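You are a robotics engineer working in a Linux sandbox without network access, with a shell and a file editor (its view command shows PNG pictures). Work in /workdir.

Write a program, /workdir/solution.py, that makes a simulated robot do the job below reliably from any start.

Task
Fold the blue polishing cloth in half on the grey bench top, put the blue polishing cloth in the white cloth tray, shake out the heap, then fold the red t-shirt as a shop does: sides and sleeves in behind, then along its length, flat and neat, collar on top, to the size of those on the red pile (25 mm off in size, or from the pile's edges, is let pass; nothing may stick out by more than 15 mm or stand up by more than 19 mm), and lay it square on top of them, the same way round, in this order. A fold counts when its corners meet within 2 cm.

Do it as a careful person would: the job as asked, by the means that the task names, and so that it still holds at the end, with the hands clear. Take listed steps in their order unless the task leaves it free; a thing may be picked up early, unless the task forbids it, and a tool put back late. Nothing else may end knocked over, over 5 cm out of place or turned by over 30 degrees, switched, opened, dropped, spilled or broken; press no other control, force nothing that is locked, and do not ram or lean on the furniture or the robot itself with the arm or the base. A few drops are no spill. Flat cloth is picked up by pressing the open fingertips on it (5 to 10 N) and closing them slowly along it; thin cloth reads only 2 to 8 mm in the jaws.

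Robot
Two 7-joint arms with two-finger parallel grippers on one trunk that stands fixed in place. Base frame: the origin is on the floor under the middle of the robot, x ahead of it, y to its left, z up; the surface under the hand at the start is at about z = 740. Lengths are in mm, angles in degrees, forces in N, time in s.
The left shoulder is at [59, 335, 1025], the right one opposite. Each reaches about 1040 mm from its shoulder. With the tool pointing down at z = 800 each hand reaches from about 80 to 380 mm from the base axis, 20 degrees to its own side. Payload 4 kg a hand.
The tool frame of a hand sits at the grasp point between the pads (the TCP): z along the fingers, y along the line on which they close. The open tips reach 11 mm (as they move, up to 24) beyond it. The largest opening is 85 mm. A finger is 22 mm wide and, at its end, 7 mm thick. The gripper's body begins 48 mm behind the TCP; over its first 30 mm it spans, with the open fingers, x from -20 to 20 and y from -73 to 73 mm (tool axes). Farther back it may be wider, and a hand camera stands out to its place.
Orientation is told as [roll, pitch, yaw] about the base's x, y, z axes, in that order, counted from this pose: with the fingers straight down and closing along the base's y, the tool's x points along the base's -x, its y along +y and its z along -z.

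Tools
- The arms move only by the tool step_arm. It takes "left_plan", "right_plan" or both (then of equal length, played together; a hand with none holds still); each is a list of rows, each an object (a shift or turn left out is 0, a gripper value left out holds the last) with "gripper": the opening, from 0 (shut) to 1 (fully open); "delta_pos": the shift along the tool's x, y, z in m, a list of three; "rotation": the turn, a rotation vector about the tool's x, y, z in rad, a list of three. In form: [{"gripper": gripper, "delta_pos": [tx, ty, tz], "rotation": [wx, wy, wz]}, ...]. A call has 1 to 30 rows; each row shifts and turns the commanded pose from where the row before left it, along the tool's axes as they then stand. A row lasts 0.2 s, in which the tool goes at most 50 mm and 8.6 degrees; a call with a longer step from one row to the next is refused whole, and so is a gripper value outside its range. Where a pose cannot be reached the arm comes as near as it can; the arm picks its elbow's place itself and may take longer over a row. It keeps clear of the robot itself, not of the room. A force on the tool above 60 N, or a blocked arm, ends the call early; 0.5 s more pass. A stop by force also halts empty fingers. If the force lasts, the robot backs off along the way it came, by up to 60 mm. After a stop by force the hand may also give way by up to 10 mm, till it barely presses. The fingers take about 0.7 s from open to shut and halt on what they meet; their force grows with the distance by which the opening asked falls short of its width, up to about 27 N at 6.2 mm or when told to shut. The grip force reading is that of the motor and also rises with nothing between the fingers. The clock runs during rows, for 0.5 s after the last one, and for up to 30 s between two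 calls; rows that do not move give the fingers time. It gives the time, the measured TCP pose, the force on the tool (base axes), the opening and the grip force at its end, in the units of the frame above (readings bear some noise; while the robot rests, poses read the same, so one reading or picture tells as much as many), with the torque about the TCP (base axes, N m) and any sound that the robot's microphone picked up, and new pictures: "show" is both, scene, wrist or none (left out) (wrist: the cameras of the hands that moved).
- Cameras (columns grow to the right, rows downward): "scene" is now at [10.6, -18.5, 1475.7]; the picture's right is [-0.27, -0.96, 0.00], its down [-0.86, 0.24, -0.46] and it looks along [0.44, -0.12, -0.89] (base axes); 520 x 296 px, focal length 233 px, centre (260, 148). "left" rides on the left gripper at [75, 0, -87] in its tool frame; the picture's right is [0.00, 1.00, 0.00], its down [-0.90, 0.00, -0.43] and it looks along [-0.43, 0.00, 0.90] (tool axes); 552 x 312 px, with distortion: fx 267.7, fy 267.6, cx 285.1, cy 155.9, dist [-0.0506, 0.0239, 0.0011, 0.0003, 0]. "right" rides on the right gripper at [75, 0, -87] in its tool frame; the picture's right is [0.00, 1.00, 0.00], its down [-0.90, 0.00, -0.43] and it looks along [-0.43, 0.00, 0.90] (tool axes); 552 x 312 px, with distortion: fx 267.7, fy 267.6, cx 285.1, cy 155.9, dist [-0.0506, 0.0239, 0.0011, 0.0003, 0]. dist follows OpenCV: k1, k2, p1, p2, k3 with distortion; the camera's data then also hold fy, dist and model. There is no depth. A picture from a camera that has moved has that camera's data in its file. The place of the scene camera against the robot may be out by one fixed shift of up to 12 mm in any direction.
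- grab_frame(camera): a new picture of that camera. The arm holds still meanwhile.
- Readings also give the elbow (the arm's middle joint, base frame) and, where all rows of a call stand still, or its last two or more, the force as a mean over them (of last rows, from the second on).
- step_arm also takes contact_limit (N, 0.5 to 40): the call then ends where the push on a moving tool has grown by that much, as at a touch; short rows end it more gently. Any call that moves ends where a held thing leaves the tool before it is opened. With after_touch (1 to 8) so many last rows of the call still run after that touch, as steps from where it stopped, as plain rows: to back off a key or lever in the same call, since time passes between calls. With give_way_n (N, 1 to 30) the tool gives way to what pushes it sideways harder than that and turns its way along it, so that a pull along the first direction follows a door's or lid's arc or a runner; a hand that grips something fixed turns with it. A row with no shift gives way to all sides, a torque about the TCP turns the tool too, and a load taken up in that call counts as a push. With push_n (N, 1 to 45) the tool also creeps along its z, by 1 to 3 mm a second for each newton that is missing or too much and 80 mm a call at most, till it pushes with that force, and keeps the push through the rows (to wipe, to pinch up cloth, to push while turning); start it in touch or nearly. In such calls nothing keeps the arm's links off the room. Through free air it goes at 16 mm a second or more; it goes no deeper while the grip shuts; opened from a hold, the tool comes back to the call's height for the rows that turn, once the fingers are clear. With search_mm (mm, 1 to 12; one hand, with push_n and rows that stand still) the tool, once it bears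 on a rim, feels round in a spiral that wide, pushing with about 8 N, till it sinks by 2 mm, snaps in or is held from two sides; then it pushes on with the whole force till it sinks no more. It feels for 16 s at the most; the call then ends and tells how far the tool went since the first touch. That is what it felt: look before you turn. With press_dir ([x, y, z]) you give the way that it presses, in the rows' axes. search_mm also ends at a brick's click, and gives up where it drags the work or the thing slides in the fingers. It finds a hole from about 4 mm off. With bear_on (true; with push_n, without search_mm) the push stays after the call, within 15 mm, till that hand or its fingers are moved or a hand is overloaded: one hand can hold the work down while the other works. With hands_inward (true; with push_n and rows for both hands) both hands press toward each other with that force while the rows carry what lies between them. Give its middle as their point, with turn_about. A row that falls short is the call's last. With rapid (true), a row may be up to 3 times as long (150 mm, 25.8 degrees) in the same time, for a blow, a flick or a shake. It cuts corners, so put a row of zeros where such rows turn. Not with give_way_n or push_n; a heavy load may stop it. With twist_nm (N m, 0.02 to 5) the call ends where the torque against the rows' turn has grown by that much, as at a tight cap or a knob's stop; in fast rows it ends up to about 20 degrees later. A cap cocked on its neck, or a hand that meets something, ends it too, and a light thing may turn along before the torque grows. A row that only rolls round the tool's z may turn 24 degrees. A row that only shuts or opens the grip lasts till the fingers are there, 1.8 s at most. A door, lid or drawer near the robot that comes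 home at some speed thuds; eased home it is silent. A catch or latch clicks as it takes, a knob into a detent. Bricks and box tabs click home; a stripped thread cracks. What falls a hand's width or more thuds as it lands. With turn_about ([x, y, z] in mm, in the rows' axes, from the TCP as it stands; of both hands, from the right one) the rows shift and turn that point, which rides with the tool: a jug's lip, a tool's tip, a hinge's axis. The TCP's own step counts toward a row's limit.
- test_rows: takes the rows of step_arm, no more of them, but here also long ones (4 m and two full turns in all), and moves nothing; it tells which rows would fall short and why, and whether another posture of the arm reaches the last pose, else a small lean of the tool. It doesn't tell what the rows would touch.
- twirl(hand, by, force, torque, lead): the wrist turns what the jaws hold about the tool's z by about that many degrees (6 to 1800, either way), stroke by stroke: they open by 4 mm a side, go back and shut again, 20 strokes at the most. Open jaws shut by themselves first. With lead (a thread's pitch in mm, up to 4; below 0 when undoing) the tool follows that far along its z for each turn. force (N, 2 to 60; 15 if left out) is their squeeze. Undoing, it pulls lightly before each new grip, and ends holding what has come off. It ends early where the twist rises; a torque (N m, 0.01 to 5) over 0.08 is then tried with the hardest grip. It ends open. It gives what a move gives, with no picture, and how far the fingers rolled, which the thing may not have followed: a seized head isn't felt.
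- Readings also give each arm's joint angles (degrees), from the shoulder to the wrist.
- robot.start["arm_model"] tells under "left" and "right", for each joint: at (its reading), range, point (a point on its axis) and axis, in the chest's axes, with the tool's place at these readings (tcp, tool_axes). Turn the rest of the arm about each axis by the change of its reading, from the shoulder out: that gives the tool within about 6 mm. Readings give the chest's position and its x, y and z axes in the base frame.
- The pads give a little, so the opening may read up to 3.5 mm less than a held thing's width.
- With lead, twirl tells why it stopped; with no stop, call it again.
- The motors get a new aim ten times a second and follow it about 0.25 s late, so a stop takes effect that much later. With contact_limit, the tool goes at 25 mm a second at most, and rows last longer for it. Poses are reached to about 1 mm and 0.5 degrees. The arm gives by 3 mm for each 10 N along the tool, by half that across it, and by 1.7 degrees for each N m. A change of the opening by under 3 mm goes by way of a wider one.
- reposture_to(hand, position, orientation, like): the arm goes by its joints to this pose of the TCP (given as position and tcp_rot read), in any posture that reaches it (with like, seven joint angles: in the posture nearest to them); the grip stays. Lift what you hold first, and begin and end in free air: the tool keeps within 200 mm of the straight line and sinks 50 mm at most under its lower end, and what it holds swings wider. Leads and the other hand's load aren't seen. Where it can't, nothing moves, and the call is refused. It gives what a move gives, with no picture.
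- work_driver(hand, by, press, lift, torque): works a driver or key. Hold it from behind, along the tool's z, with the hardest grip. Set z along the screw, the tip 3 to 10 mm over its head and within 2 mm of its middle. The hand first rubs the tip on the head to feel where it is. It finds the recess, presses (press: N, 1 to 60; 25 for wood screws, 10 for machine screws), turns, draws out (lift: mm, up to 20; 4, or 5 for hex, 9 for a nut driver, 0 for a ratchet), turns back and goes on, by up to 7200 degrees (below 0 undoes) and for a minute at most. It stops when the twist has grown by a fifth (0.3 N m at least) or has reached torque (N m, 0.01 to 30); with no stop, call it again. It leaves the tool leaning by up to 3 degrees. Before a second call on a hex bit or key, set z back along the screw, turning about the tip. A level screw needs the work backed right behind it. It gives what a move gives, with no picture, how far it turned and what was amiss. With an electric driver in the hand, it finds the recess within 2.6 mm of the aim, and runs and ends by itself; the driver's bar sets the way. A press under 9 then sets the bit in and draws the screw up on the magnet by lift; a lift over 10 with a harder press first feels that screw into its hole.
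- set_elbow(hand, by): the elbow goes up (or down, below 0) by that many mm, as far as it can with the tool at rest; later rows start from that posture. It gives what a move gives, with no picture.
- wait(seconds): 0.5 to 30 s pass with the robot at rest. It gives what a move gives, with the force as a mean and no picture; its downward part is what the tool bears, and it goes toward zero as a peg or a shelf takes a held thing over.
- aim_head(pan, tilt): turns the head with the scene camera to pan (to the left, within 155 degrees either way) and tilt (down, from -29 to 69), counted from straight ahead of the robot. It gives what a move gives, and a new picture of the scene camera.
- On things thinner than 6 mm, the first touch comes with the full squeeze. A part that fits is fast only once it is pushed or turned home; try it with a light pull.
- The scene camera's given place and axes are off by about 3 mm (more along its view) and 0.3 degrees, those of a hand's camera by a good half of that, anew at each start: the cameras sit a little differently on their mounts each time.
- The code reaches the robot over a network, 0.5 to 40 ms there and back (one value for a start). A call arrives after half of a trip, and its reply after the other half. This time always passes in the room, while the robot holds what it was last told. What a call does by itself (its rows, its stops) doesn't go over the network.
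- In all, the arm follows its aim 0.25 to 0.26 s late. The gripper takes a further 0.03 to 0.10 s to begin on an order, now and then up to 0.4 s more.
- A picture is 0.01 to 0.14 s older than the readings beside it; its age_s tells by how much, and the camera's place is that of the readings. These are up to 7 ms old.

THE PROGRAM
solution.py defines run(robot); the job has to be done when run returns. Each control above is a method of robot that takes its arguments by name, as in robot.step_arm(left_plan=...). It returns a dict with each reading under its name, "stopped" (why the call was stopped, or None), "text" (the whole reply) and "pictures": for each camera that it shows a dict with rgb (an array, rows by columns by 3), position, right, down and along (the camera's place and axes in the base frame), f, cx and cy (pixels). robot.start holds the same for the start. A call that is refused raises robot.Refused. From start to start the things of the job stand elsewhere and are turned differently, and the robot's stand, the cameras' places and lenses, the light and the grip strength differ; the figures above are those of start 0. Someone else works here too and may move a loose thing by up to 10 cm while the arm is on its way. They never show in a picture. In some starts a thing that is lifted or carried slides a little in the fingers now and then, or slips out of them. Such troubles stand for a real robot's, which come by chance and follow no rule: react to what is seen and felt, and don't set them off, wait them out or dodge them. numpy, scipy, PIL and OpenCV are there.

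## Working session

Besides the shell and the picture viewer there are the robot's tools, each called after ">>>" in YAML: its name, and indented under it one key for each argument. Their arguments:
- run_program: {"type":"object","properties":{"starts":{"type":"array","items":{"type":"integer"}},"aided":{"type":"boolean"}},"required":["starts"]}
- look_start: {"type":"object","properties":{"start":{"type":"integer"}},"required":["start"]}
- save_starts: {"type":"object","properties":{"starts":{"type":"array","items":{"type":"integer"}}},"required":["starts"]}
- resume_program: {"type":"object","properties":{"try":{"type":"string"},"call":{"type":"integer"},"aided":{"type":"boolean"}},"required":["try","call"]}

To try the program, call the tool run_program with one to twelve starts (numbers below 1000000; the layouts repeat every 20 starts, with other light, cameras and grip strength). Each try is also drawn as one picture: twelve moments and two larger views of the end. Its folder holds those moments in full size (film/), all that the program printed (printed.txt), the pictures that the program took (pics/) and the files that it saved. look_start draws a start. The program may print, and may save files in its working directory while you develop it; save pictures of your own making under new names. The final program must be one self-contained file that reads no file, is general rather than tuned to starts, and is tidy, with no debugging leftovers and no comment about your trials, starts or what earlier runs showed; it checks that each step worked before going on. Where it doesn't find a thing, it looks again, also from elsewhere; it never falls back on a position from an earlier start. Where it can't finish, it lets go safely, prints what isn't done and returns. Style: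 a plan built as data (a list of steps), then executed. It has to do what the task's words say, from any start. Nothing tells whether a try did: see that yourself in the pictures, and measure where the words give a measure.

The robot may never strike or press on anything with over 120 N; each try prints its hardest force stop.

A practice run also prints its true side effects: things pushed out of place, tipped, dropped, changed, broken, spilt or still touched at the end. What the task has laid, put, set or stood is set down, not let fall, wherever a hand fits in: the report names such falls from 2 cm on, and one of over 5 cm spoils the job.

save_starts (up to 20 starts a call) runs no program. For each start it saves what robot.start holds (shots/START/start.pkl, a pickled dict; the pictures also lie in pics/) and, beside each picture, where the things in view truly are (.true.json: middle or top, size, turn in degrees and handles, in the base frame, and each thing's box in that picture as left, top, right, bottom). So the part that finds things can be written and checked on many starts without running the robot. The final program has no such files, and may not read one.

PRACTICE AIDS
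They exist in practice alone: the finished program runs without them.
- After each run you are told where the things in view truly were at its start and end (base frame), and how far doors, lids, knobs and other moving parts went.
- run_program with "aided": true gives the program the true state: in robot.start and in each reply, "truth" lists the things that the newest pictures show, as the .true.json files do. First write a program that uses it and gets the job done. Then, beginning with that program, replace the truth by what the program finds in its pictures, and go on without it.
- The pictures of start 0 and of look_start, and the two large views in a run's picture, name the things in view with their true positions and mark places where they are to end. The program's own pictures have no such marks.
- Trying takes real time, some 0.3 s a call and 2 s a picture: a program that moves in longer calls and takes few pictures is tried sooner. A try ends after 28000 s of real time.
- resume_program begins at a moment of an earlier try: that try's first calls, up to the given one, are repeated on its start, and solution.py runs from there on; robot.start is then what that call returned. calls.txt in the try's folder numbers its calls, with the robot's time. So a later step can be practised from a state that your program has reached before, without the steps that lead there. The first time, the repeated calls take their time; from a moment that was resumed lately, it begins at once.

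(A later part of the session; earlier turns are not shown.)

```bash
cd /workdir; cat src/g_shirt.py dev/dbg.py dev/e7.py
```

```text
SHIRT_LENGTH, SHIRT_WIDTH = 645.0, 450.0
HANG, LAID = vec(545, 500, BENCH_Z + 650), vec(545, -150, BENCH_Z + 6)


class ShirtJob(ClothJob):
    """The t-shirt."""

    def shake(self, times):
        """Flicks the hands up and down from the wrist."""
        down, up = dict(self.pose), {}
        for h, (p, R, opening) in down.items():
            raised = turn(across(R[:, 2]), -21) @ R
            up[h] = (p + Chain.TOOL * (raised - R)[:, 2], raised, opening)
        self.carry(*[leg(60, **up), leg(60, **down), leg(**down)] * times, rapid=True)

    def draw_out(self, shirt, tip):
        """Hangs the shirt from a tip and lays it out lengthwise. Returns where that tip ends."""
        p = at(shirt.inside(tip, 18))
        R = self.reaching("left", p)
        top, end = vec(770, 470, BENCH_Z + 830), vec(410, -260, BENCH_Z + 10)
        legs = [leg(left=tips_at(p + 200 * UP, R)),
                leg(left=self.holding("left", at((p + top) / 2, BENCH_Z + 620), 60)),
                leg(left=self.holding("left", top, 80, 0)),
                leg(20, left=self.holding("left", at(top + (end - top) * 0.15, BENCH_Z + 700), 70, -10)),
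                leg(left=self.holding("left", end, 25))]
        self.pinch({"left": Grip(p, R, 50)}, legs)
        self.carry(*legs[:3])
        self.carry(*legs[3:])
        self.release({"left": -LEFT}, 50)
        return end

    def throw(self, points):
        """Hangs the shirt from two opposite tips, draws them apart, shakes it and lays it toward the robot."""
        grips = {h: Grip(at(p), self.reaching(h, at(p), None, self.leaning(h, points)), 44) for h, p in points.items()}
        middle, half = at((points["left"] + points["right"]) / 2), at(points["left"] - points["right"], 0) / 2
        angle, slack = wrap(heading(half) - 90), min(norm(half), 300)
        top = vec(520, WORK_Y, BENCH_Z + 505)

        def both(centre, offset, tilt, speed=48.0):
            return leg(speed, **{h: self.holding(h, centre + SIDE[h] * offset, tilt) for h in HANDS})

        def laying(width):
            swing = [(590, 505), (660, 505), (715, 490), (745, 440), (745, 370)]
            return ([both(vec(x, WORK_Y, BENCH_Z + z), width * LEFT, 62, 150) for x, z in swing],
                    [both(vec(545, WORK_Y, BENCH_Z + 180), width * LEFT, 45),
                     both(vec(345, WORK_Y, BENCH_Z + 8), width * LEFT, 30)])

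        lift = [both(middle + (top - middle) * s, toward(90 + angle * (1 - s)) * (norm(half) + (slack - norm(half)) * s), 25 + 37 * s)
                for s in (0.25, 0.5, 0.75, 1.0)]
        apart = both(top, 400 * LEFT, 62, 5)
        self.pinch(grips, lift + [apart] + sum(laying(370), []))
        self.carry(*lift)
        self.go(apart, contact_limit=2.0)
        self.expect_held(HANDS)
        width = norm(self.tips("left") - self.tips("right")) / 2 - 3
        log("RESULT width", 2 * width)
        self.shake(2)
        self.carry({**both(top, width * LEFT, 62), "rows": 4})
        swing, lay = laying(width)
        self.carry(*swing, rapid=True)
        self.carry(*lay)
        self.release({h: 0.5 * SIDE[h] * LEFT - 0.5 * AHEAD for h in HANDS}, 44)

    def shake_out(self):
        """Hangs and shakes the heap by its farthest tips until the neck and both shoulders lie open."""
        shirt = self.find_shirt()
        end, drawn = shirt.centre, 0
        for _ in range(9):
            tip = shirt.farthest_from(end)
            log("RESULT length", drawn, norm(tip - end), "neck", find_neck(shirt)[0], "area", shirt.area / 1000)
            if shirt.area > 140000 and find_neck(shirt)[0] < 4.4:
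                self.shirt = shirt
                return
            if drawn and norm(tip - end) > 760 - 30 * drawn:
                self.throw({"left": shirt.inside(tip, 16), "right": shirt.inside(shirt.farthest_from(tip), 16)})
                end, drawn = vec(-5000, WORK_Y, BENCH_Z), 0
            else:
                end, drawn = self.draw_out(shirt, tip), drawn + 1
            shirt = self.find_shirt()
        raise Failed("the t-shirt does not fall open")

    def shoulder_grip(self, h, points, closing):
        """A pinch that closes as nearly along that line as the arm allows and does not stretch the yoke."""
        p = points[h]

        def cost(angle):
            R = self.gripping(h, p, turn(UP, angle) @ closing)
            return abs(angle) / 2 + np.degrees(np.arccos(-0.9999 * R[2, 2])) + self.awkwardness(h, p, R)

        R = self.gripping(h, p, turn(UP, min(range(-80, 91, 10), key=cost)) @ closing)
        return Grip(p, R, 44, 22 * (R[:, 1] @ flat(points[OTHER[h]] - p)) * R[:, 1])

    def spread(self, neck, side, line):
        """Hangs the shirt by its shoulders, the left hand on that side of the neck, turns the line from the
        right hand to the left one to that heading, and lays the shirt across the bench, collar to the right."""
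        s = V["shoulder"]
        points = {h: neck.point(-yoke_drop(s) - V["inside"], side * SIDE[h] * s) for h in HANDS}
        grips = {h: self.shoulder_grip(h, points, turn(UP, V["closing"] + 15 * side * SIDE[h]) @ neck.way) for h in HANDS}
        held = {h: g.p + g.slide for h, g in grips.items()}
        middle, half = (held["left"] + held["right"]) / 2, (held["left"] - held["right"]) / 2
        angle = wrap(heading(half) - 90) + 90 - line

        def both(centre, turned, tilt, speed=48.0, wider=V["wider"]):
            poses = {}
            tips = {h: centre + SIDE[h] * (norm(half) + wider) * toward(line + angle * (1 - turned)) for h in HANDS}
            for h, p in tips.items():
                azimuth = -SIDE[h] * max(np.interp(p[0], (330, 650), (75, 30)), -SIDE[h] * heading(p - self.chain[h].shoulder))
                yaw = heading(grips[h].R[:, 1]) + 90 - angle * turned
                poses[h] = self.holding(h, p, max(tilt, self.leaning(h, tips)), azimuth, yaw)
            return leg(speed, **poses)

        over = vec(490, 130, HANG[2])
        hang, touch = (HANG - vec(45, 240, 0), HANG - vec(45, 270, 270)) if line else (HANG, HANG - vec(0, 120, 90))
        lift = [leg(30, **{h: tips_at(p + 60 * UP, grips[h].R) for h, p in held.items()})]
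        lift += [both(middle + (over - middle) * s, 0.7 * s * s, 70 * s) for s in (0.35, 0.6, 0.8, 1.0)]
        lift += [both((over + hang) / 2, 0.9, 70), both(hang, 1, 70, 30)]
        lay = [both(touch, 1, 62, 20), both((touch + LAID) / 2, 1, 25, 35), both(LAID, 1, 0, 30, 0)]
        self.pinch(grips, lift + lay)
        self.carry(*lift)
        self.snap("scene")
        self.carry(*lay)
        self.release({h: -0.7 * LEFT + 0.3 * SIDE[h] * toward(line) for h in HANDS}, 40)

    def face_up(self, neck):
        chest = Box(neck.point(-230, 0), neck.way, 260, 300)
        return ((self.view.light > 1.05) & self.shirt.mask & (chest.outside(GRID) < 0)).sum() * CELL ** 2 > 600

    def lay_flat(self):
        for i in range(3):
            error, neck = find_neck(self.shirt, 150)
            log("RESULT neck", error, neck.centre, heading(neck.way), "up", self.face_up(neck), "area", self.shirt.area / 1000)
            crosswise = neck.way @ LEFT < -0.94
            if crosswise and self.face_up(neck):
                return
            side = 1 if neck.way[0] > -0.3 else -1
            self.spread(neck, side, 0 if self.face_up(neck) == (side > 0) else 180)
            self.shirt = self.find_shirt()

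    def fold_side(self, side, neck, hem):
        """Lifts the fold line of one side, so that the side and its sleeve hang, and lays the body back over them."""
        half = (self.pile.width + 14) / 2
        ends = {"right": neck.point(-yoke_drop(half), side * half), "left": hem}
        line = flat(ends["left"] - ends["right"])
        out = -side * across(line)
        mode = V["hem"][side > 0]
        grips = {h: Grip(p, self.gripping(h, p, out), 44) for h in HANDS for p in [ends[h] - SIDE[h] * 18 * line]}
        ridge = {h: 22 for h in HANDS}
        if mode[0] == "across":
            grips["left"], ridge["left"] = grips["left"]._replace(opening=mode[1]), mode[1] / 2
        else:
            inward = turn(UP, side * mode[1]) @ -line
            grips["left"] = self.edge_grip("left", ends["left"], inward, mode[2], mode[2] + 24, mode[3])
            ridge["left"] = 8 + (ends["left"] - grips["left"].p - grips["left"].slide) @ out
        log("RESULT hem grip", mode)
        places = {h: g.p + g.slide - ((g.p + g.slide - ends[h]) @ out + ridge[h]) * out for h, g in grips.items()}

        def both(height, lean, speed, rows=1, pull=0.0):
            points = {h: p + height * (UP - out) + 4 * UP + SIDE[h] * pull * line for h, p in places.items()}
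            return leg(speed, rows, **{h: tips_at(p, self.rolled(h, p, grips[h].R, -out, lean)) for h, p in points.items()})

        hang = YOKE[-1, 0] - half - 22
        pull = V["pull"]
        legs = [both(30, 0, 15), both(hang + 35, 0, 30, 1, pull), both(hang + 30, 0, 5, 4, pull), both(hang - 40, 5, 15, 1, pull), both(0, 45, 22, 1, pull / 2)]
        self.pinch(grips, legs)
        log("RESULT held", self.opening("left"), self.opening("right"))
        self.carry(*legs[:2])
        self.snap("scene", "left")
        self.carry(*legs[2:])
        self.release({h: 0.7 * out + 0.5 * SIDE[h] * line for h in HANDS}, 24)

    def fold_sides(self):
        for side in V["order"]:
            error, neck = find_neck(self.shirt, 120)
            corner = at(self.shirt.farthest_along(side * across(neck.way) - neck.way))
            if side == V["order"][0]:
                other = at(self.shirt.farthest_along(-side * across(neck.way) - neck.way))
                log("RESULT hem", neck.local(corner), neck.local(other))
                p = (corner + other) / 2 + (corner - other) * (self.pile.width + 14) / 2 / SHIRT_WIDTH
            else:
                other = at(self.shirt.farthest_along(-side * across(neck.way) - neck.way))
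                p = other + side * (self.pile.width + 10) * across(neck.way)
            near = self.shirt.edge[np.abs((self.shirt.edge - p) @ across(neck.way)) < 4]
            self.fold_side(side, neck, at(near[np.argmin(near @ neck.way)]))
            self.shirt = self.find_shirt()

    def stack(self):
        """Lifts the strip at its cross fold, so that the hem's half hangs behind, and lays it on the pile."""
        self.find_pile()
        pile, strip = self.pile, self.shirt.box(-LEFT)
        error, neck = find_neck(self.shirt, 120)
        length = pile.length + 20
        station = strip.local(neck.centre)[0] - length
        near = strip.local(self.shirt.edge)
        near = near[np.abs(near[:, 0] - station) < 14, 1]
        edges = {"left": strip.point(station, near.max()), "right": strip.point(station, near.min())}
        log("RESULT strip", strip.length, strip.width, np.ptp(near), error)
        depth, w, roll = V["mid"]
        grips = {h: self.edge_grip(h, p, -SIDE[h] * across(strip.way), depth, w, roll if h == "right" else min(roll, 5), 20 - 8 * SIDE[h])
                 for h, p in edges.items()}
        held = {h: g.p + g.slide for h, g in grips.items()}
        middle, half = (held["left"] + held["right"]) / 2, norm(held["left"] - held["right"]) / 2
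        angle = wrap(heading(pile.way) - heading(strip.way))

        def both(centre, turned, inward, lean, speed=35.0, rows=1):
            yaw, poses = turn(UP, angle * turned), {}
            way = yaw @ strip.way
            for h in HANDS:
                p = centre + SIDE[h] * half * across(way)
                R = turn(way, -SIDE[h] * inward) @ yaw @ grips[h].R
                R = self.rolled(h, p, R, way, lean + np.degrees(np.arctan2(R[:, 2] @ way, -R[2, 2])))
                poses[h] = tips_at(p, self.nearest(h, p, R))
            return leg(speed, rows, **poses)

        end = pile.point(10 - pile.length / 2, 0) + 14 * UP
        tail = SHIRT_LENGTH - length
        start = at(end + (tail + 15) * pile.way, PILE_Z + tail + 20)
        top, over = middle + vec(-30, -120, length + 20), at(start, PILE_Z + length + 15)
        lean = V["lean"]
        lift = [both(middle + 60 * UP, 0, 0, 0, 15), both(top, 0.15, 0, 0, 30)]
        lift += [both(top + (over - top) * s, t, 45 * s, 0) for s, t in ((0.25, 0.6), (0.6, 1), (1, 1))]
        lay = [both(start, 1, 45, 0, 15), both((start + end) / 2, 1, 40, lean / 3, 22), both(end, 1, 35, lean, 18)]
        self.pinch(grips, lift + lay, None, 6)
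        log("RESULT held", self.opening("left"), self.opening("right"))
        self.carry(*lift[:2])
        self.snap("scene", "right")
        self.carry(*lift[2:])
        self.snap("scene")
        self.carry(*lay)
        self.snap("scene")
        self.release({h: 1.6 * SIDE[h] * across(pile.way) for h in HANDS}, 30)
        self.find_pile()
        self.look(right=self.view_pose("right", pile.centre, 420, 60, 45))


# ================================================================ development aids
import os, re, time, pickle, traceback
np.set_printoptions(precision=0, suppress=True, linewidth=200)
_T0 = time.time()
TRUTH = {}
_N = [0]
def log(*a):
    with open("log.txt", "a") as f: print(*[round(x, 1) if isinstance(x, float) else x for x in a], file=f)
def start_no():
    m = re.search(r"start(\d+)", os.getcwd())
    return int(m.group(1)) if m else 0
def _s(x): return str(np.round(np.array(x)).astype(int).tolist()).replace(" ", "")
def _note(r):
    for t in r.get("truth") or []:
        key = t["name"]
        if "top" in t or key == "folded red t-shirt" and t["centre"][2] < 768: continue
        old, TRUTH[key] = TRUTH.get(key), t
        k = "own_corners" if "own_corners" in t else "centre"
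        if old is None or np.abs(np.array(old[k]) - t[k]).max() > 2.5:
            C = np.array(t[k])
            if "blue" in key: log("   T blue gap", _s(C[0] - C[3]), _s(C[1] - C[2]), "c", _s(t["centre"]), "top", t["top_z"])
            elif key == "red t-shirt": log("   T shirt", _s(C), "neck", _s(t["neck"]), "top", t["top_z"], "open", t["lies_open"])
            elif any(w in key for w in ("tray", "shirt")): log("   T", key, _s(C), t.get("yaw"), t.get("size"))
_call = Arms.call
def _logged(self, name, **kw):
    who = [f.name for f in traceback.extract_stack()[:-1] if f.name not in ("go", "move", "run", "<module>", "<lambda>", "look") and f.name[0] != "_"][-2:]
    try:
        r = _call(self, name, **kw)
    except Exception as e:
        log("REFUSED", name, who, e)
        raise
    _N[0] += 1
    if name != "grab_frame":
        hands = [h for h in HANDS if h + "_plan" in kw or kw.get("hand") == h]
        n = max([len(kw.get(h + "_plan", [])) for h in HANDS])
        extra = [l for l in r["text"].split("\n") if not l.startswith(("left_", "right_", "t:", "chest", "head", "pictures", "stops so far")) and "allow a turn" not in l]
        log(f"[{_N[0]} {time.time()-_T0:.0f}s t={r.get('t')}] {'/'.join(who)} {name if name != 'step_arm' else n}",
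            *[f"| {h[0]} {_s(r[h+'_position'])} F{[round(v,1) for v in self.force(h).tolist()]} o{r[h+'_opening']} j{_s(r[h+'_joint angles'])}".replace(", ", ",") for h in hands],
            *["\n    ! " + l.replace("hand out of reach, approached as far as the arm can", "short").replace("(1 is at the shoulder)", "") for l in extra])
    _note(r)
    return r
Arms.call = _logged
_init = Arms.__init__
def _init2(self, robot):
    if "arm_model" not in robot.start:
        robot.start["arm_model"] = pickle.load(open("/workdir/shots/0/start.pkl", "rb"))["arm_model"]
    _note(robot.start)
    _init(self, robot)
Arms.__init__ = _init2
_begin0 = Arms.begin
def _begin(self, *a, **k):
    c = _begin0(self, *a, **k)
    if c > 45: log("   plan cost", round(c, 1))
    return c
Arms.begin = _begin
_search0 = Bench.search
def _search(self, what, finder, pictures=None):
    def _finder(pictures):
        z = {"pile": PILE_Z}.get(what, 744)
        name = f"v{_N[0]:03d}_{what.split()[-1].split('-')[-1]}"
        cv2.imwrite(name + ".jpg", np.clip(TopView(pictures, z).colour * 140, 0, 255).astype(np.uint8)[::-1, ::-1, ::-1], [cv2.IMWRITE_JPEG_QUALITY, 97])
        found = finder(pictures)
        b = found if isinstance(found, Box) else None if found is None else (found[0] if isinstance(found, tuple) else found).box()
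        log("   see", name, *([_s(b.centre), round(heading(b.way), 1), round(b.length), round(b.width)] if b else ["NOTHING"]))
        return found
    return _search0(self, what, _finder, pictures)
Bench.search = _search

_choose0 = Arms.choose
def _choose(self, legs, halves=Arms.HALVES):
    cost, ways = _choose0(self, legs, halves)
    if cost > 45:
        a, b = ways["left"][3], ways["right"][3]
        g = (np.linalg.norm(a[:, :, None] - b[:, None], axis=-1) - Chain.RADII[:, None] - Chain.RADII).min((1, 2))
        sh = [((x - vec(SHELF_X, SHELF_LEFT, SHELF_Z)) * vec(1, -1, 1)).min(-1) + Chain.RADII for x in (a, b)]
        log("   plan cost parts", ways["left"][0], ways["right"][0], "gap", g.min(), g.argmin(), len(g), "shelf", *[(round(s.max()), s.max(1).argmax().item()) for s in sh])
    return cost, ways
Arms.choose = _choose

_v = start_no() % 20
HEM = [("across", 44), ("edge", 0, 26, 3), ("across", 64), ("edge", 45, 30, 3), ("edge", 0, 34, 0), ("edge", 30, 30, 0)]
V = dict(broll=[0, 10, 20][_v % 3], shoulder=[200, 240, 175][_v % 3], inside=[14, 18][_v // 3 % 2], closing=[0, 90][_v // 3 % 2], wider=[5, 12][_v // 6 % 2],
         hem=(HEM[_v % 6], HEM[(_v + 1 + _v // 6) % 6]), pull=[4, 10][_v % 2], order=[(1, -1), (-1, 1)][_v // 2 % 2],
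         mid=[(30, 54, 0), (40, 64, 5), (30, 56, 20), (48, 74, 0)][_v % 4], lean=[20, 45][_v // 4 % 2])

def run(robot):
    j = ShirtJob(robot)
    log(V)
    j.call("aim_head", pan=-5, tilt=50)
    for step in (j.find_pile, j.find_tray, j.fold_cloth, j.stow_cloth, j.park_tray, j.shake_out, j.lay_flat, j.fold_sides, j.stack):
        for attempt in range(2):
            log("STEP", step.__name__, _N[0])
            try:
                step()
                break
            except Failed as e:
                log("RESULT FAILED", step.__name__, e)
                j.let_go()
                if time.time() - _T0 > 2400: return
                if step == j.stow_cloth: j.cloth = j.find_cloth()
                if step in (j.lay_flat, j.fold_sides, j.stack): j.shirt = j.find_shirt()
```

```bash
cd /workdir; cat dev/fake.py dev/dry.sh dev/sum.sh dev/va.py dev/tv.py dev/bv.py dev/t5.py dev/mont.py; ls runs | head -80; ls runs/009_start2
```

```text
"""Kinematic stand-in for the robot with flat drawn pictures, for dry runs."""
import pickle, json, numpy as np, cv2, traceback
from scipy.spatial.transform import Rotation as Rot
_h=[(225,0),(228,390),(280,365),(360,495),(210,587),(140,614),(86,633),(68,645),(48,632),(25,624)]
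T=np.array([(-225,0)]+_h+[(-x,y) for x,y in _h[:0:-1]],float)
def rect(c,a,l,w):
    u=np.array([np.cos(np.radians(a)),np.sin(np.radians(a))]); v=np.array([-u[1],u[0]])
    return np.array([c[:2]+u*l/2*i+v*w/2*j for i,j in((1,1),(1,-1),(-1,-1),(-1,1))])
def place(P,a,b,A,B,side):
    u=(b-a)/np.linalg.norm(b-a); U=(B-A)/np.linalg.norm(B-A)
    v=np.array([-u[1],u[0]]); v*=np.sign((T.mean(0)-a)@v); W=np.array([-U[1],U[0]]); W*=np.sign(W@side)
    return (A+B)/2+np.outer((P-(a+b)/2)@u,U)+np.outer((P-(a+b)/2)@v,W)
PR=rect(np.array([0,400.]),0,130,90)
class Fake:
    class Refused(Exception): pass
    def __init__(self, S, n=0):
        self.S=S; self.n=n
        self.start=pickle.load(open(f'/workdir/shots/{n}/start.pkl','rb'))
        self.c={h:S.Chain(self.start,h) for h in S.HANDS}
        self.q={h:self.c[h].q0.copy() for h in S.HANDS}
        self.cmd={h:self.c[h].forward(self.q[h])[:2] for h in S.HANDS}
        self.o={h:85.0 for h in S.HANDS}; self.t=0; self.pics=self.start['pictures']
        tr=[t for t in json.load(open(f'/workdir/shots/{n}/pics/000_scene.true.json'))['things'] if 'tray' in t['name'] and 'centre' in t][0]
        pc,pa=[((441,-568),-12),((487,-525),12),((434,-590),-13),((441,-611),3),((514,-534),-12),((456,-587),-5),((500,-600),10),((491,-575),18),((460,-609),8),((474,-542),-22),((405,-578),0),((483,-555),-12)][n%12]; pc=np.array(pc,float)
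        self.P=dict(tray=rect(np.array(tr['centre']),tr['yaw'],304,184),pile=rect(pc,pa,330,280),pp=rect(pc-90*S.toward(pa)[:2],pa,80,120),
            blue=np.array([(594,419),(589,169),(842,162),(846,412)],float),shirt=np.array([(370,-60),(600,-120),(500,-250),(380,-280)],float))
        self.throws=0
    def released(self,hands):
        S=self.S; names=[f.name for f in traceback.extract_stack()]
        tip={h:(self.cmd[h][0]+24*self.cmd[h][1][:,2])[:2] for h in S.HANDS}; L,R=tip['left'],tip['right']; X=np.array([1.,0])
        a=S.heading(L-R)-90
        if 'let_go' in names: return
        if 'fold_cloth' in names or 'stow_cloth' in names: self.P['blue']=rect((L+R)/2+(45 if 'fold_cloth' in names else -45)*S.toward(a)[:2],a,125,250)
        elif 'slide_tray' in names:
            y=self.cmd['right'][1][:2,1]; y=y*np.sign(y[1]); self.P['tray']=rect(R+157*y,S.heading(y),304,184)
            self.P['blue']=rect(R+157*y,S.heading(y),250,125)
        elif 'draw_out' in names: self.P['shirt']=L+np.array([(0,-15),(260,300),(330,670),(80,400)]); self.P.pop('print',0)
        elif 'throw' in names:
            s=1 if self.n%2 else -1; self.up=self.n//2%2
            P=np.array([(228,390)]+_h[2:]+[(-x,y) for x,y in _h[:0:-1]]+[(-225,0)],float)
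            args=(T[0],T[4],*((L,R) if s>0 else (R,L)),X); k=np.array([-1,1]); m=(L+R)*(1,0)
            f=lambda Q:place(Q,*args) if place(P,*args)[:,0].mean()>L[0] else place(Q,*args)*k+m
            self.P['shirt']=f(P); self.first=True
            if self.up: self.P['print']=f(PR)
        elif 'spread' in names:
            if L[0]<R[0]: self.up=1-self.up
            self.first=False; self.o0=(L+R)/2+(0,575); self.Q=T.copy()
            self.P['shirt']=self.o0+T*(1,-1); self.P.pop('print',0)
            if self.up: self.P['print']=self.o0+PR*(1,-1)
        elif 'fold_side' in names:
            s=np.sign(L[0]-self.o0[0]); self.Q[:,0]=s*np.minimum(s*self.Q[:,0],140); self.P['shirt']=self.o0+self.Q*(1,-1)
        elif 'stack' in names: self.P.pop('shirt',0); self.P.pop('print',0)
        elif hasattr(S,'fake_released'): S.fake_released(self,names,L,R)
    def reply(self,text=''):
        r=dict(self.start); r['text']=text or 't:'; r['t']=round(self.t,1); r['pictures']={}
        for h in self.S.HANDS:
            p,R,_,_=self.c[h].forward(self.q[h])
            r[h+'_position']=p.round(1).tolist(); r[h+'_tcp_rot']=Rot.from_matrix(R@self.S.FINGERS_DOWN).as_euler('xyz',degrees=True).tolist()
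            r[h+'_joint angles']=np.degrees(self.q[h]).tolist(); r[h+'_opening']=round(max(3.0,self.o[h]),1)
            d=self.S.tips_at(self.S.at(p),R,self.o[h])[0][2]-p[2]
            r[h+'_wrist_force']=[0,0,max(0,(d+3)*1.4)]
        return r
    def step_arm(self,left_plan=None,right_plan=None,rapid=False,**k):
        text=[]; plans={h:p for h,p in (('left',left_plan),('right',right_plan)) if p}
        n=max(map(len,plans.values())); worst={h:0 for h in plans}; gap=1e9; fast=0
        for i in range(n):
            opening=[h for h in plans if self.o[h]==0 and plans[h][i]['gripper']>0]
            if opening: self.released(opening)
            for h,plan in plans.items():
                row=plan[i]; p,R=self.cmd[h]
                assert np.linalg.norm(row['delta_pos'])<=0.05*(3 if rapid else 1)+1e-9 and np.degrees(np.linalg.norm(row['rotation']))<=8.6*(3 if rapid else 1)
                self.cmd[h]=(p+R@np.array(row['delta_pos'])*1000,R@Rot.from_rotvec(row['rotation']).as_matrix())
                q=self.q[h]; self.q[h],m=self.c[h].follow(self.q[h],*self.cmd[h],10); worst[h]=max(worst[h],m); self.o[h]=row['gripper']*85
                fast=max(fast,np.degrees(np.abs(q-self.q[h]).max()))
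            a,b=(self.c[h].spheres(self.q[h]) for h in self.S.HANDS); Rr=self.S.Chain.RADII
            gap=min(gap,(np.linalg.norm(a[:,None]-b,axis=-1)-Rr[:,None]-Rr).min())
        text=[f'MISS {h} {m:.0f}' for h,m in worst.items() if m>3]+([f'GAP {gap:.0f}'] if gap<25 else [])+([f'FAST {fast:.0f}'] if fast>13 else [])
        self.t+=n*.2+.5
        return self.reply('\n'.join(text))
    def reposture_to(self,hand,position,orientation,like):
        self.t+=np.abs(np.degrees(self.q[hand])-like).max()/20
        self.q[hand]=np.radians(like); self.cmd[hand]=self.c[hand].forward(self.q[hand])[:2]
        return self.reply()
    def aim_head(self,**k): return self.reply()
    def grab_frame(self,camera):
        d=dict(self.pics[camera]); d['dist']=None
        if camera!='scene':
            p,R=self.c[camera].forward(self.q[camera])[:2]
            d.update(position=p+R@[75,0,-87],right=R@[0,1,0],down=R@[-.9026,0,-.4305],along=R@[-.4305,0,.9026])
        tex=np.full((1200,1800,3),130,np.uint8)
        for k,c in dict(tray=(220,220,220),pile=(120,45,42),pp=(220,210,190),blue=(70,120,160),shirt=(120,45,42),print=(220,210,190)).items():
            if k in self.P: cv2.fillPoly(tex,[np.round(self.P[k][:,::-1]+(1000,0)).astype(np.int32)],c)
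        K=np.array([[d['f'],0,d['cx']],[0,d['f'],d['cy']],[0,0,1]]); A=np.array([d['right'],d['down'],d['along']])
        H=K@A@np.c_[[0,1,0],[1,0,0],np.array([0,-1000,743])-d['position']]
        d['rgb']=cv2.warpPerspective(tex,H,d['rgb'].shape[1::-1],borderValue=(130,130,130))
        return {'pictures':{camera:d},'text':'','stopped':None}
    def wait(self,seconds): self.t+=seconds; return self.reply()
if __name__=='__main__':
    import sys,os,importlib.util,shutil
    n=int(sys.argv[1]); d=f'/tmp/fake_start{n}'; shutil.rmtree(d,ignore_errors=True); os.makedirs(d); os.chdir(d)
    sp=importlib.util.spec_from_file_location('S','/workdir/solution.py'); S=importlib.util.module_from_spec(sp); sp.loader.exec_module(S)
    S.run(Fake(S,n%20))
#!/bin/bash
# usage: dry.sh exp starts...
cd /workdir; e=$1; shift
cat src/*.py dev/dbg.py dev/$e.py > solution.py
printf '%s\n' "$@" | OMP_NUM_THREADS=1 xargs -P2 -I{} sh -c 'python dev/fake.py {} 2>&1 | tail -8'
for n in "$@"; do echo "== $n: $(grep '^\[' /tmp/fake_start$n/log.txt | tail -1 | cut -c1-22) repost $(grep -c reposture /tmp/fake_start$n/log.txt)"; grep -v '! FAST 1[3-6]' /tmp/fake_start$n/log.txt | grep -B1 -E '! |FAILED|plan cost|NOTHING' | grep -v '^--' | sed 's/ F\[[^]]*\]//g; s/ o[0-9.]* / /g; s/ [0-9]*s t=[0-9.]*//' | cut -c1-170 | head -${LINES_MAX:-14}; done
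#!/bin/bash
r=$1; shift
for n in "$@"; do echo -n "== $n: "; grep -E 'RESULT|STEP|! ' /workdir/runs/${r}_start$n/log.txt | grep -v 'STEP find\|touch' | sed -E 's/RESULT //; s/STEP /#/; s/; the commanded pose.*//; s/ +/ /g; s/([0-9]{2,})\.[0-9]/\1/g' | cut -c1-${W:-90} | tr '\n' ';'; echo; done
"""all shirt views: va.py run scale cols slice starts..."""
import sys,glob,subprocess
run,scale,cols,sl=sys.argv[1:5]; a=[]
for n in sys.argv[5:]:
    fs=sorted(glob.glob(f'/workdir/runs/{run}_start{n}/v*_shirt.jpg'))
    a+=[f'{run}:{n}:{f.split("/")[-1][:4]}' for f in eval(f'fs[{sl}]')]
subprocess.run(['python','/workdir/dev/tv.py',scale,cols]+a)
"""top views with the true corners: tv.py scale cols run:start:view ..."""
import sys,re,cv2,glob,numpy as np
from mont import mont
def truth(d,v):
    last=None
    for l in open(d+'/log.txt'):
        if ' T shirt [' in l: last=l
        if 'see '+v in l: break
    if not last: return []
    m=re.match(r'.*shirt (\S+) neck (\S+)',last); return eval(m[1])+[eval(m[2])]
def px(p): return (538-p[1])/2,(1026-p[0])/2
if __name__=='__main__':
    s=float(sys.argv[1]); ims=[]
    for a in sys.argv[3:]:
        run,n,v=a.split(':'); d=glob.glob(f'/workdir/runs/{run}_start{n}')[0]
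        f=sorted(glob.glob(d+'/v*_shirt.jpg'))[int(v)] if v[0]!='v' else glob.glob(f'{d}/{v}_*.jpg')[0]; v=f.split('/')[-1][:-4]
        im=cv2.resize(cv2.imread(f)[:int(__import__("os").environ.get("H",430)),:460],None,fx=s,fy=s,interpolation=cv2.INTER_CUBIC if s>1 else cv2.INTER_AREA)
        for p,t in zip(truth(d,v),'hHSsN'):
            q=tuple(int(x*s) for x in px(p)); cv2.circle(im,q,2,(0,255,0),-1); cv2.putText(im,t,(q[0]+3,q[1]),0,0.4,(0,255,0),1)
        cv2.putText(im,n+' '+v[:4],(3,im.shape[0]-4),0,0.4,(0,255,255),1); ims.append(im[int(s*int(__import__("os").environ.get("H0",0))):])
    mont(ims,'/workdir/pics/m.png',int(sys.argv[2]))
import sys,glob,cv2,re,numpy as np
from mont import mont
ims=[]
for n in sys.argv[2:]:
    d=f'/workdir/runs/{sys.argv[1]}_start{n}'
    for l in open(d+'/log.txt'):
        m=re.match(r'\s+see (v\d+_cloth) (\S+) \S+ (\d+) (\d+)',l)
        if m and min(int(m[3]),int(m[4]))<220:
            c=eval(m[2]); u,v=int((538-c[1])/2),int((1026-c[0])/2)
            im=cv2.copyMakeBorder(cv2.imread(f'{d}/{m[1]}.jpg'),100,100,100,100,0)[v+45:v+155,u+15:u+185]
            im=cv2.resize(im,None,fx=1.6,fy=1.6,interpolation=cv2.INTER_CUBIC); cv2.putText(im,n+' '+m[1][:4],(3,12),0,0.4,(0,255,255),1); ims.append(im)
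mont(ims,'/workdir/pics/m.png',5)
from dv import *
from tv import truth
def view_of(f,z=744):
    v=TopView([],z); c=cv2.imread(f)[::-1,::-1,::-1]/140.; r,g,b=np.moveaxis(c,-1,0); v.colour=c
    v.red=(r - g - np.maximum(0, g - b)) / (r + g + 0.1) > 0.15; v.blue=(b - r) / (b + r + 0.1) > 0.17; v.light=c.min(-1); v.seen=np.ones_like(v.red); return v
if __name__=='__main__':
  for f in sorted(glob.glob('/workdir/runs/007_start*/v*_shirt.jpg')):
    v=view_of(f); p=v.patches(v.red&(GRID[...,1]>-350),12000)[0]
    e,b=find_neck(p); N=truth(os.path.dirname(f),os.path.basename(f)[:-4])[4]
    if e<5.2 or p.area>140000: print(f[18:-10],round(p.area/1000),round(e,1),b.local(np.array(N)))
import sys, cv2, numpy as np, os
def mont(files, out, cols=2, scale=1.0):
    ims=[]
    for f in files:
        im=cv2.imread(f) if isinstance(f,str) else f
        im=cv2.resize(im,None,fx=scale,fy=scale,interpolation=cv2.INTER_CUBIC if scale>1 else cv2.INTER_AREA)
        if isinstance(f,str): cv2.putText(im,os.path.basename(f)[:-4],(3,12),0,0.45,(0,255,255),1)
        ims.append(im)
    H=max(i.shape[0] for i in ims); W=max(i.shape[1] for i in ims)
    rows=(len(ims)+cols-1)//cols
    o=np.zeros((rows*H,cols*W,3),np.uint8)
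    for k,i in enumerate(ims): o[k//cols*H:k//cols*H+i.shape[0],k%cols*W:k%cols*W+i.shape[1]]=i
    cv2.imwrite(out,o)
if __name__=="__main__":
    mont(sys.argv[3:],'/workdir/pics/m.png',int(sys.argv[1]),float(sys.argv[2]))
002_start1
003_start0
004_start0
004_start2
004_start4
004_start6
005_start0
005_start1
005_start10
005_start11
005_start2
005_start3
005_start4
005_start5
005_start6
005_start7
005_start8
005_start9
006_start0
006_start1
006_start2
006_start3
007_start0
007_start1
007_start10
007_start11
007_start2
007_start3
007_start4
007_start5
007_start6
007_start7
007_start8
007_start9
008_start0
008_start1
008_start2
008_start3
008_start4
008_start5
008_start6
008_start7
009_start0
009_start1
009_start10
009_start11
009_start2
009_start3
009_start4
009_start5
009_start6
009_start7
009_start8
009_start9
calls.txt
film
film.png
log.txt
pics
printed.txt
solution.py
v007_pile.jpg
v009_pile.jpg
v013_tray.jpg
v017_cloth.jpg
v021_cloth.jpg
v034_cloth.jpg
v036_tray.jpg
v049_cloth.jpg
v053_tray.jpg
v059_tray.jpg
v065_tray.jpg
v071_shirt.jpg
v084_shirt.jpg
v095_shirt.jpg
v113_shirt.jpg
v130_shirt.jpg
v146_shirt.jpg
v162_shirt.jpg
v164_pile.jpg
v182_pile.jpg
```

View /workdir/start0/pics/000_scene.png

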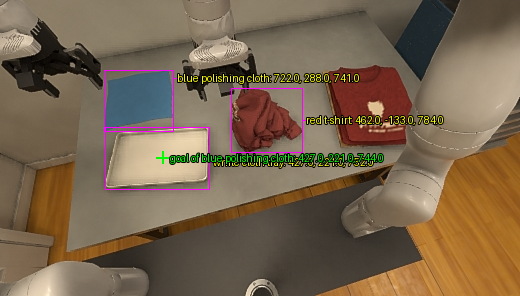

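View /workdir/runs/009_start2/film.png

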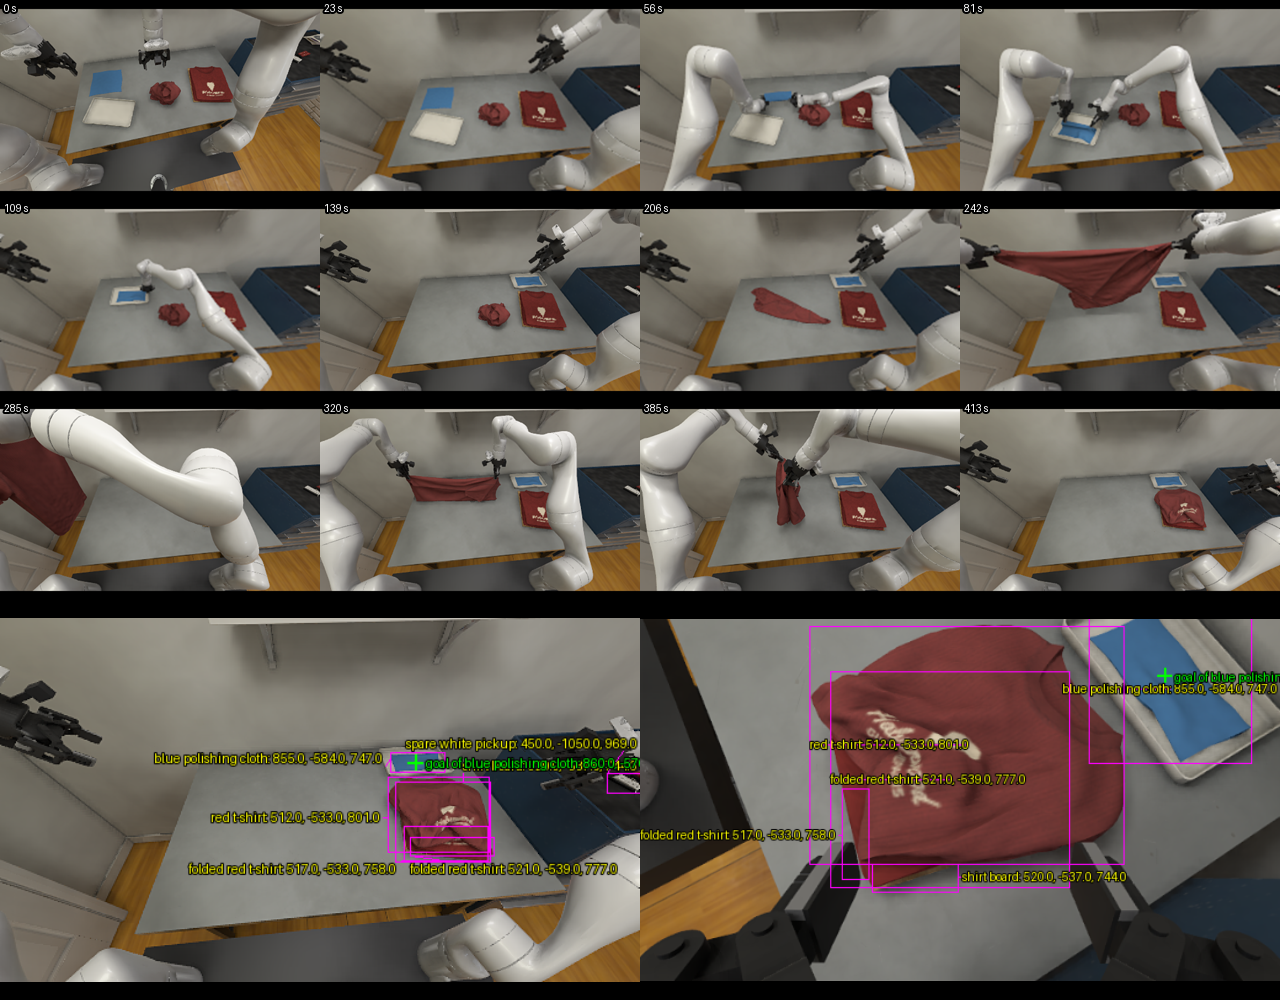

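```bash
cd /workdir; dev/sum.sh 009 0 1 2 3 4 5 6 7 8 9 10 11; python dev/va.py 009 0.8 4 : 2; cat shots/0/pics/000_scene.true.json | head -c 2500
```

```text
== 0: #fold_cloth 11;#stow_cloth 30;FAILED stow_cloth the right hand holds nothing;#stow_cloth 46;#park_tray 59;#shake_out 73;length 0 161 neck 12 area 45;length 1 691 neck 6.1 area 112;length 2 700 neck 6.1 area 84; ! stopped in row 17 (left hand): the force on the tool changed by as much as was asked;width 744;length 0 5734 neck 3.4 area 189;#lay_flat 121;neck 3.2 [574. 347. 740.] 48 up False area 189;neck 6.5 [ 480. -201. 740.] -92 up True area 200;#fold_sides 139;hem [-406. 166.] [-474. -213.];hem grip ('edge', 0, 26, 3);held 6.5 7.7;hem grip ('across', 44); ! left short: row 16 (row 16: the arm would meet the other arm; short by 33 mm and 7.0 de; ! left short: row 1 (row 1: the arm would meet the other arm; short by 31 mm and 7.0 degr;FAILED fold_sides a hand cannot get to its place;#fold_sides 164;hem [-469. 171.] [-442. -259.];hem grip ('edge', 0, 26, 3); ! right short: row 2 (row 2: the arm would meet the other arm; short by 21 mm and 1.0 deg;FAILED fold_sides a hand cannot get to its place;#stack 174;
== 1: #fold_cloth 13;#stow_cloth 34;#park_tray 49;#shake_out 67;length 0 156 neck 12 area 43;length 1 638 neck 6.8 area 103;length 2 682 neck 5.2 area 110;length 3 707 neck 4.6 area 118; ! stopped in row 16 (left hand): the force on the tool changed by as much as was asked;width 734;length 0 5738 neck 8.2 area 206;length 1 713 neck 4.6 area 91;length 2 667 neck 5.9 area 124;length 3 686 neck 6.8 area 117; ! stopped in row 14 (left hand): the force on the tool changed by as much as was asked;width 710;length 0 5654 neck 5.6 area 141;FAILED shake_out the t-shirt does not fall open;
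== 2: #fold_cloth 13;#stow_cloth 34;#park_tray 49;#shake_out 65;length 0 151 neck 14 area 41;length 1 652 neck 6.0 area 89;length 2 726 neck 7.3 area 104; ! stopped in row 20 (left hand): the force on the tool changed by as much as was asked;width 766;length 0 5785 neck 3.4 area 216;#lay_flat 113;neck 3.1 [ 651. -153. 740.] -43 up True area 216;neck 2.7 [ 543. -207. 740.] -89 up True area 305;#fold_sides 130;hem [-661. -162.] [-666. 269.];hem grip ('across', 64);held 5.2 5.7;hem grip ('edge', 45, 30, 3);held 3.2 5.6;#stack 162;strip 660 268 262 2.9;held 6.7 2.3;
== 3: #fold_cloth 13;#stow_cloth 33;#park_tray 46;#shake_out 60;length 0 159 neck 12 area 44;length 1 705 neck 7.0 area 106;length 2 701 neck 6.3 area 109; ! stopped in row 15 (right hand): the force on the tool changed by as much as was asked;width 720;length 0 5788 neck 5.9 area 220;length 1 671 neck 6.4 area 116;length 2 692 neck 4.0 area 103;length 3 753 neck 7.3 area 134; ! stopped in row 20 (right hand): the force on the tool changed by as much as was asked;width 782;length 0 5741 neck 5.1 area 203;length 1 692 neck 7.1 area 116;FAILED shake_out the t-shirt does not fall open;
== 4: #fold_cloth 13;#stow_cloth 35;#park_tray 49;#shake_out 65;length 0 139 neck 14 area 38;length 1 653 neck 6.2 area 102;length 2 667 neck 7.5 area 108;length 3 617 neck 4.8 area 91;length 4 639 neck 4.9 area 104;length 5 683 neck 7.7 area 119; ! stopped in row 17 (left hand): the force on the tool changed by as much as was asked;width 739;length 0 5772 neck 3.6 area 225;#lay_flat 145;neck 3.0 [ 688. -148. 740.] -42 up True area 225;FAILED lay_flat the left hand holds nothing;
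== 5: #fold_cloth 13;#stow_cloth 32;#park_tray 46;#shake_out 62;length 0 157 neck 12 area 44;length 1 639 neck 5.2 area 104;length 2 667 neck 6.9 area 108;length 3 613 neck 6.2 area 103;length 4 681 neck 7.5 area 101; ! stopped in row 13 (left hand): the force on the tool changed by as much as was asked;width 703;length 0 5790 neck 3.8 area 244;#lay_flat 132;neck 3.6 [ 681. -155. 740.] -46 up False area 244;neck 4.9 [719. 82. 740.] 7.7 up True area 182;FAILED lay_flat the left hand holds nothing;
== 6: #fold_cloth 13;#stow_cloth 35; ! stopped in row 3 (left hand): the held thing left the tool;FAILED stow_cloth the robot stopped (stopped in row 3 (left hand): the held thing left the;#stow_cloth 49;#park_tray 63;#shake_out 79;length 0 144 neck 15 area 39;length 1 647 neck 6.9 area 99;length 2 641 neck 7.1 area 94;length 3 652 neck 6.4 area 109;length 4 659 neck 6.9 area 116; ! stopped in row 8 (right hand): the force on the tool changed by as much as was asked;width 653;length 0 5680 neck 8.2 area 172;length 1 739 neck 7.5 area 121; ! stopped in row 20 (right hand): the force on the tool changed by as much as was asked;width 777;length 0 5755 neck 6.4 area 212;length 1 643 neck 6.4 area 105;FAILED shake_out the t-shirt does not fall open;
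== 7: #fold_cloth 11;#stow_cloth 31; ! stopped in row 3 (right hand): the held thing left the tool;FAILED stow_cloth the robot stopped (stopped in row 3 (right hand): the held thing left th;#stow_cloth 47;#park_tray 62;#shake_out 76;length 0 142 neck 15 area 38;length 1 684 neck 6.2 area 110;length 2 722 neck 6.5 area 110; ! stopped in row 15 (right hand): the force on the tool changed by as much as was asked;width 721;length 0 5699 neck 7.1 area 183;length 1 754 neck 6.6 area 137; ! stopped in row 20 (right hand): the force on the tool changed by as much as was asked;width 771;length 0 5766 neck 3.5 area 226;#lay_flat 154;neck 3.3 [657. 297. 740.] 42 up True area 226;neck 3.5 [ 541. -230. 740.] -91 up True area 299;#fold_sides 173;hem [-636. -251.] [-634. 175.];hem grip ('edge', 0, 26, 3);held 3.1 3.0;hem grip ('edge', 45, 30, 3);held 3.4 3.2;#stack 201;
== 8: #fold_cloth 14;#stow_cloth 33;#park_tray 49;#shake_out 68;length 0 163 neck 13 area 47;length 1 677 neck 8.1 area 110;length 2 693 neck 7.4 area 123;length 3 683 neck 6.2 area 109; ! stopped in row 16 (left hand): the force on the tool changed by as much as was asked;width 734;length 0 5746 neck 4.6 area 202;length 1 688 neck 7.4 area 114;length 2 664 neck 7.8 area 114;length 3 673 neck 7.4 area 103; ! stopped in row 12 (left hand): the force on the tool changed by as much as was asked;width 691;length 0 5680 neck 7.5 area 197;FAILED shake_out the t-shirt does not fall open;
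== 9: #fold_cloth 11;#stow_cloth 30;FAILED stow_cloth the left hand holds nothing;#stow_cloth 45;#park_tray 61;#shake_out 77;length 0 164 neck 12 area 46;length 1 717 neck 5.8 area 104;length 2 705 neck 6.3 area 106; ! stopped in row 17 (right hand): the force on the tool changed by as much as was asked;width 745;length 0 5676 neck 6.6 area 185;length 1 603 neck 6.2 area 99;length 2 652 neck 6.6 area 97;length 3 694 neck 8.2 area 100; ! stopped in row 15 (left hand): the force on the tool changed by as much as was asked;width 721;length 0 5738 neck 7.4 area 215;length 1 717 neck 7.6 area 116;FAILED shake_out the t-shirt does not fall open;
== 10: #fold_cloth 11;#stow_cloth 32;#park_tray 48;#shake_out 64;length 0 144 neck 15 area 40;length 1 689 neck 6.0 area 85;length 2 702 neck 6.3 area 107; ! stopped in row 20 (left hand): the force on the tool changed by as much as was asked;width 770;length 0 5748 neck 3.6 area 208;#lay_flat 113;neck 3.2 [665. 303. 740.] 41 up False area 208;neck 6.2 [424. 301. 740.] 94 up True area 216;FAILED lay_flat the left hand holds nothing;#lay_flat 148;neck 6.1 [429. 301. 740.] 95 up True area 215;FAILED lay_flat the left hand holds nothing;#fold_sides 163;hem [-443. -116.] [-497. 298.];hem grip ('edge', 0, 34, 0);held 2.8 6.7;hem grip ('across', 44);held 3.6 5.9;#stack 196;
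== 11: #fold_cloth 13;#stow_cloth 36;#park_tray 51;#shake_out 68;length 0 158 neck 12 area 44;length 1 645 neck 6.0 area 100;length 2 628 neck 3.4 area 88;length 3 672 neck 3.1 area 121; ! stopped in row 19 (left hand): the force on the tool changed by as much as was asked;width 757;length 0 5714 neck 5.0 area 180;length 1 743 neck 7.3 area 122; ! stopped in row 20 (left hand): the force on the tool changed by as much as was asked;width 776;length 0 5760 neck 3.6 area 224;#lay_flat 152;neck 3.4 [ 676. -155. 740.] -41 up False area 224;neck 5.0 [434. 279. 740.] 89 up True area 188;FAILED lay_flat the left hand holds nothing;
{"time_s": 0.0, "things": [{"name": "blue polishing cloth", "centre": [722.0, 288.0, 741.0], "corners": [[589.0, 169.0, 741.0], [842.0, 162.0, 741.0], [846.0, 412.0, 741.0], [594.0, 419.0, 742.0]], "top_z": 743.0, "own_corners": [[594.0, 419.0, 742.0], [589.0, 169.0, 741.0], [842.0, 162.0, 741.0], [846.0, 412.0, 741.0]], "lies_open": 1.0, "box": [104, 70, 173, 131]}, {"name": "grey bench top", "top": [598.0, -165.0, 740.0], "size": [1330.0, 780.0], "yaw": -90.0}, {"name": "white cloth tray", "top": [427.0, 221.0, 744.0], "size": [310.0, 190.0], "yaw": -101.0}, {"name": "red t-shirt", "centre": [462.0, -133.0, 784.0], "corners": [[396.0, -278.0, 747.0], [570.0, -204.0, 750.0], [525.0, -57.0, 801.0], [372.0, -62.0, 743.0]], "top_z": 884.0, "own_corners": [[368.0, -140.0, 743.0], [472.0, -114.0, 742.0], [381.0, -258.0, 752.0], [393.0, -73.0, 741.0]], "lies_open": 0.12, "neck": [571.0, -164.0, 744.0], "box": [231, 88, 302, 152]}, {"name": "white cloth tray", "centre": [427.0, 221.0, 752.0], "size": [320.0, 200.0, 25.0], "yaw": -101.0, "tilt": 0, "foot_top_z": [740.0, 765.0], "box": [105, 127, 209, 189]}]}
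```

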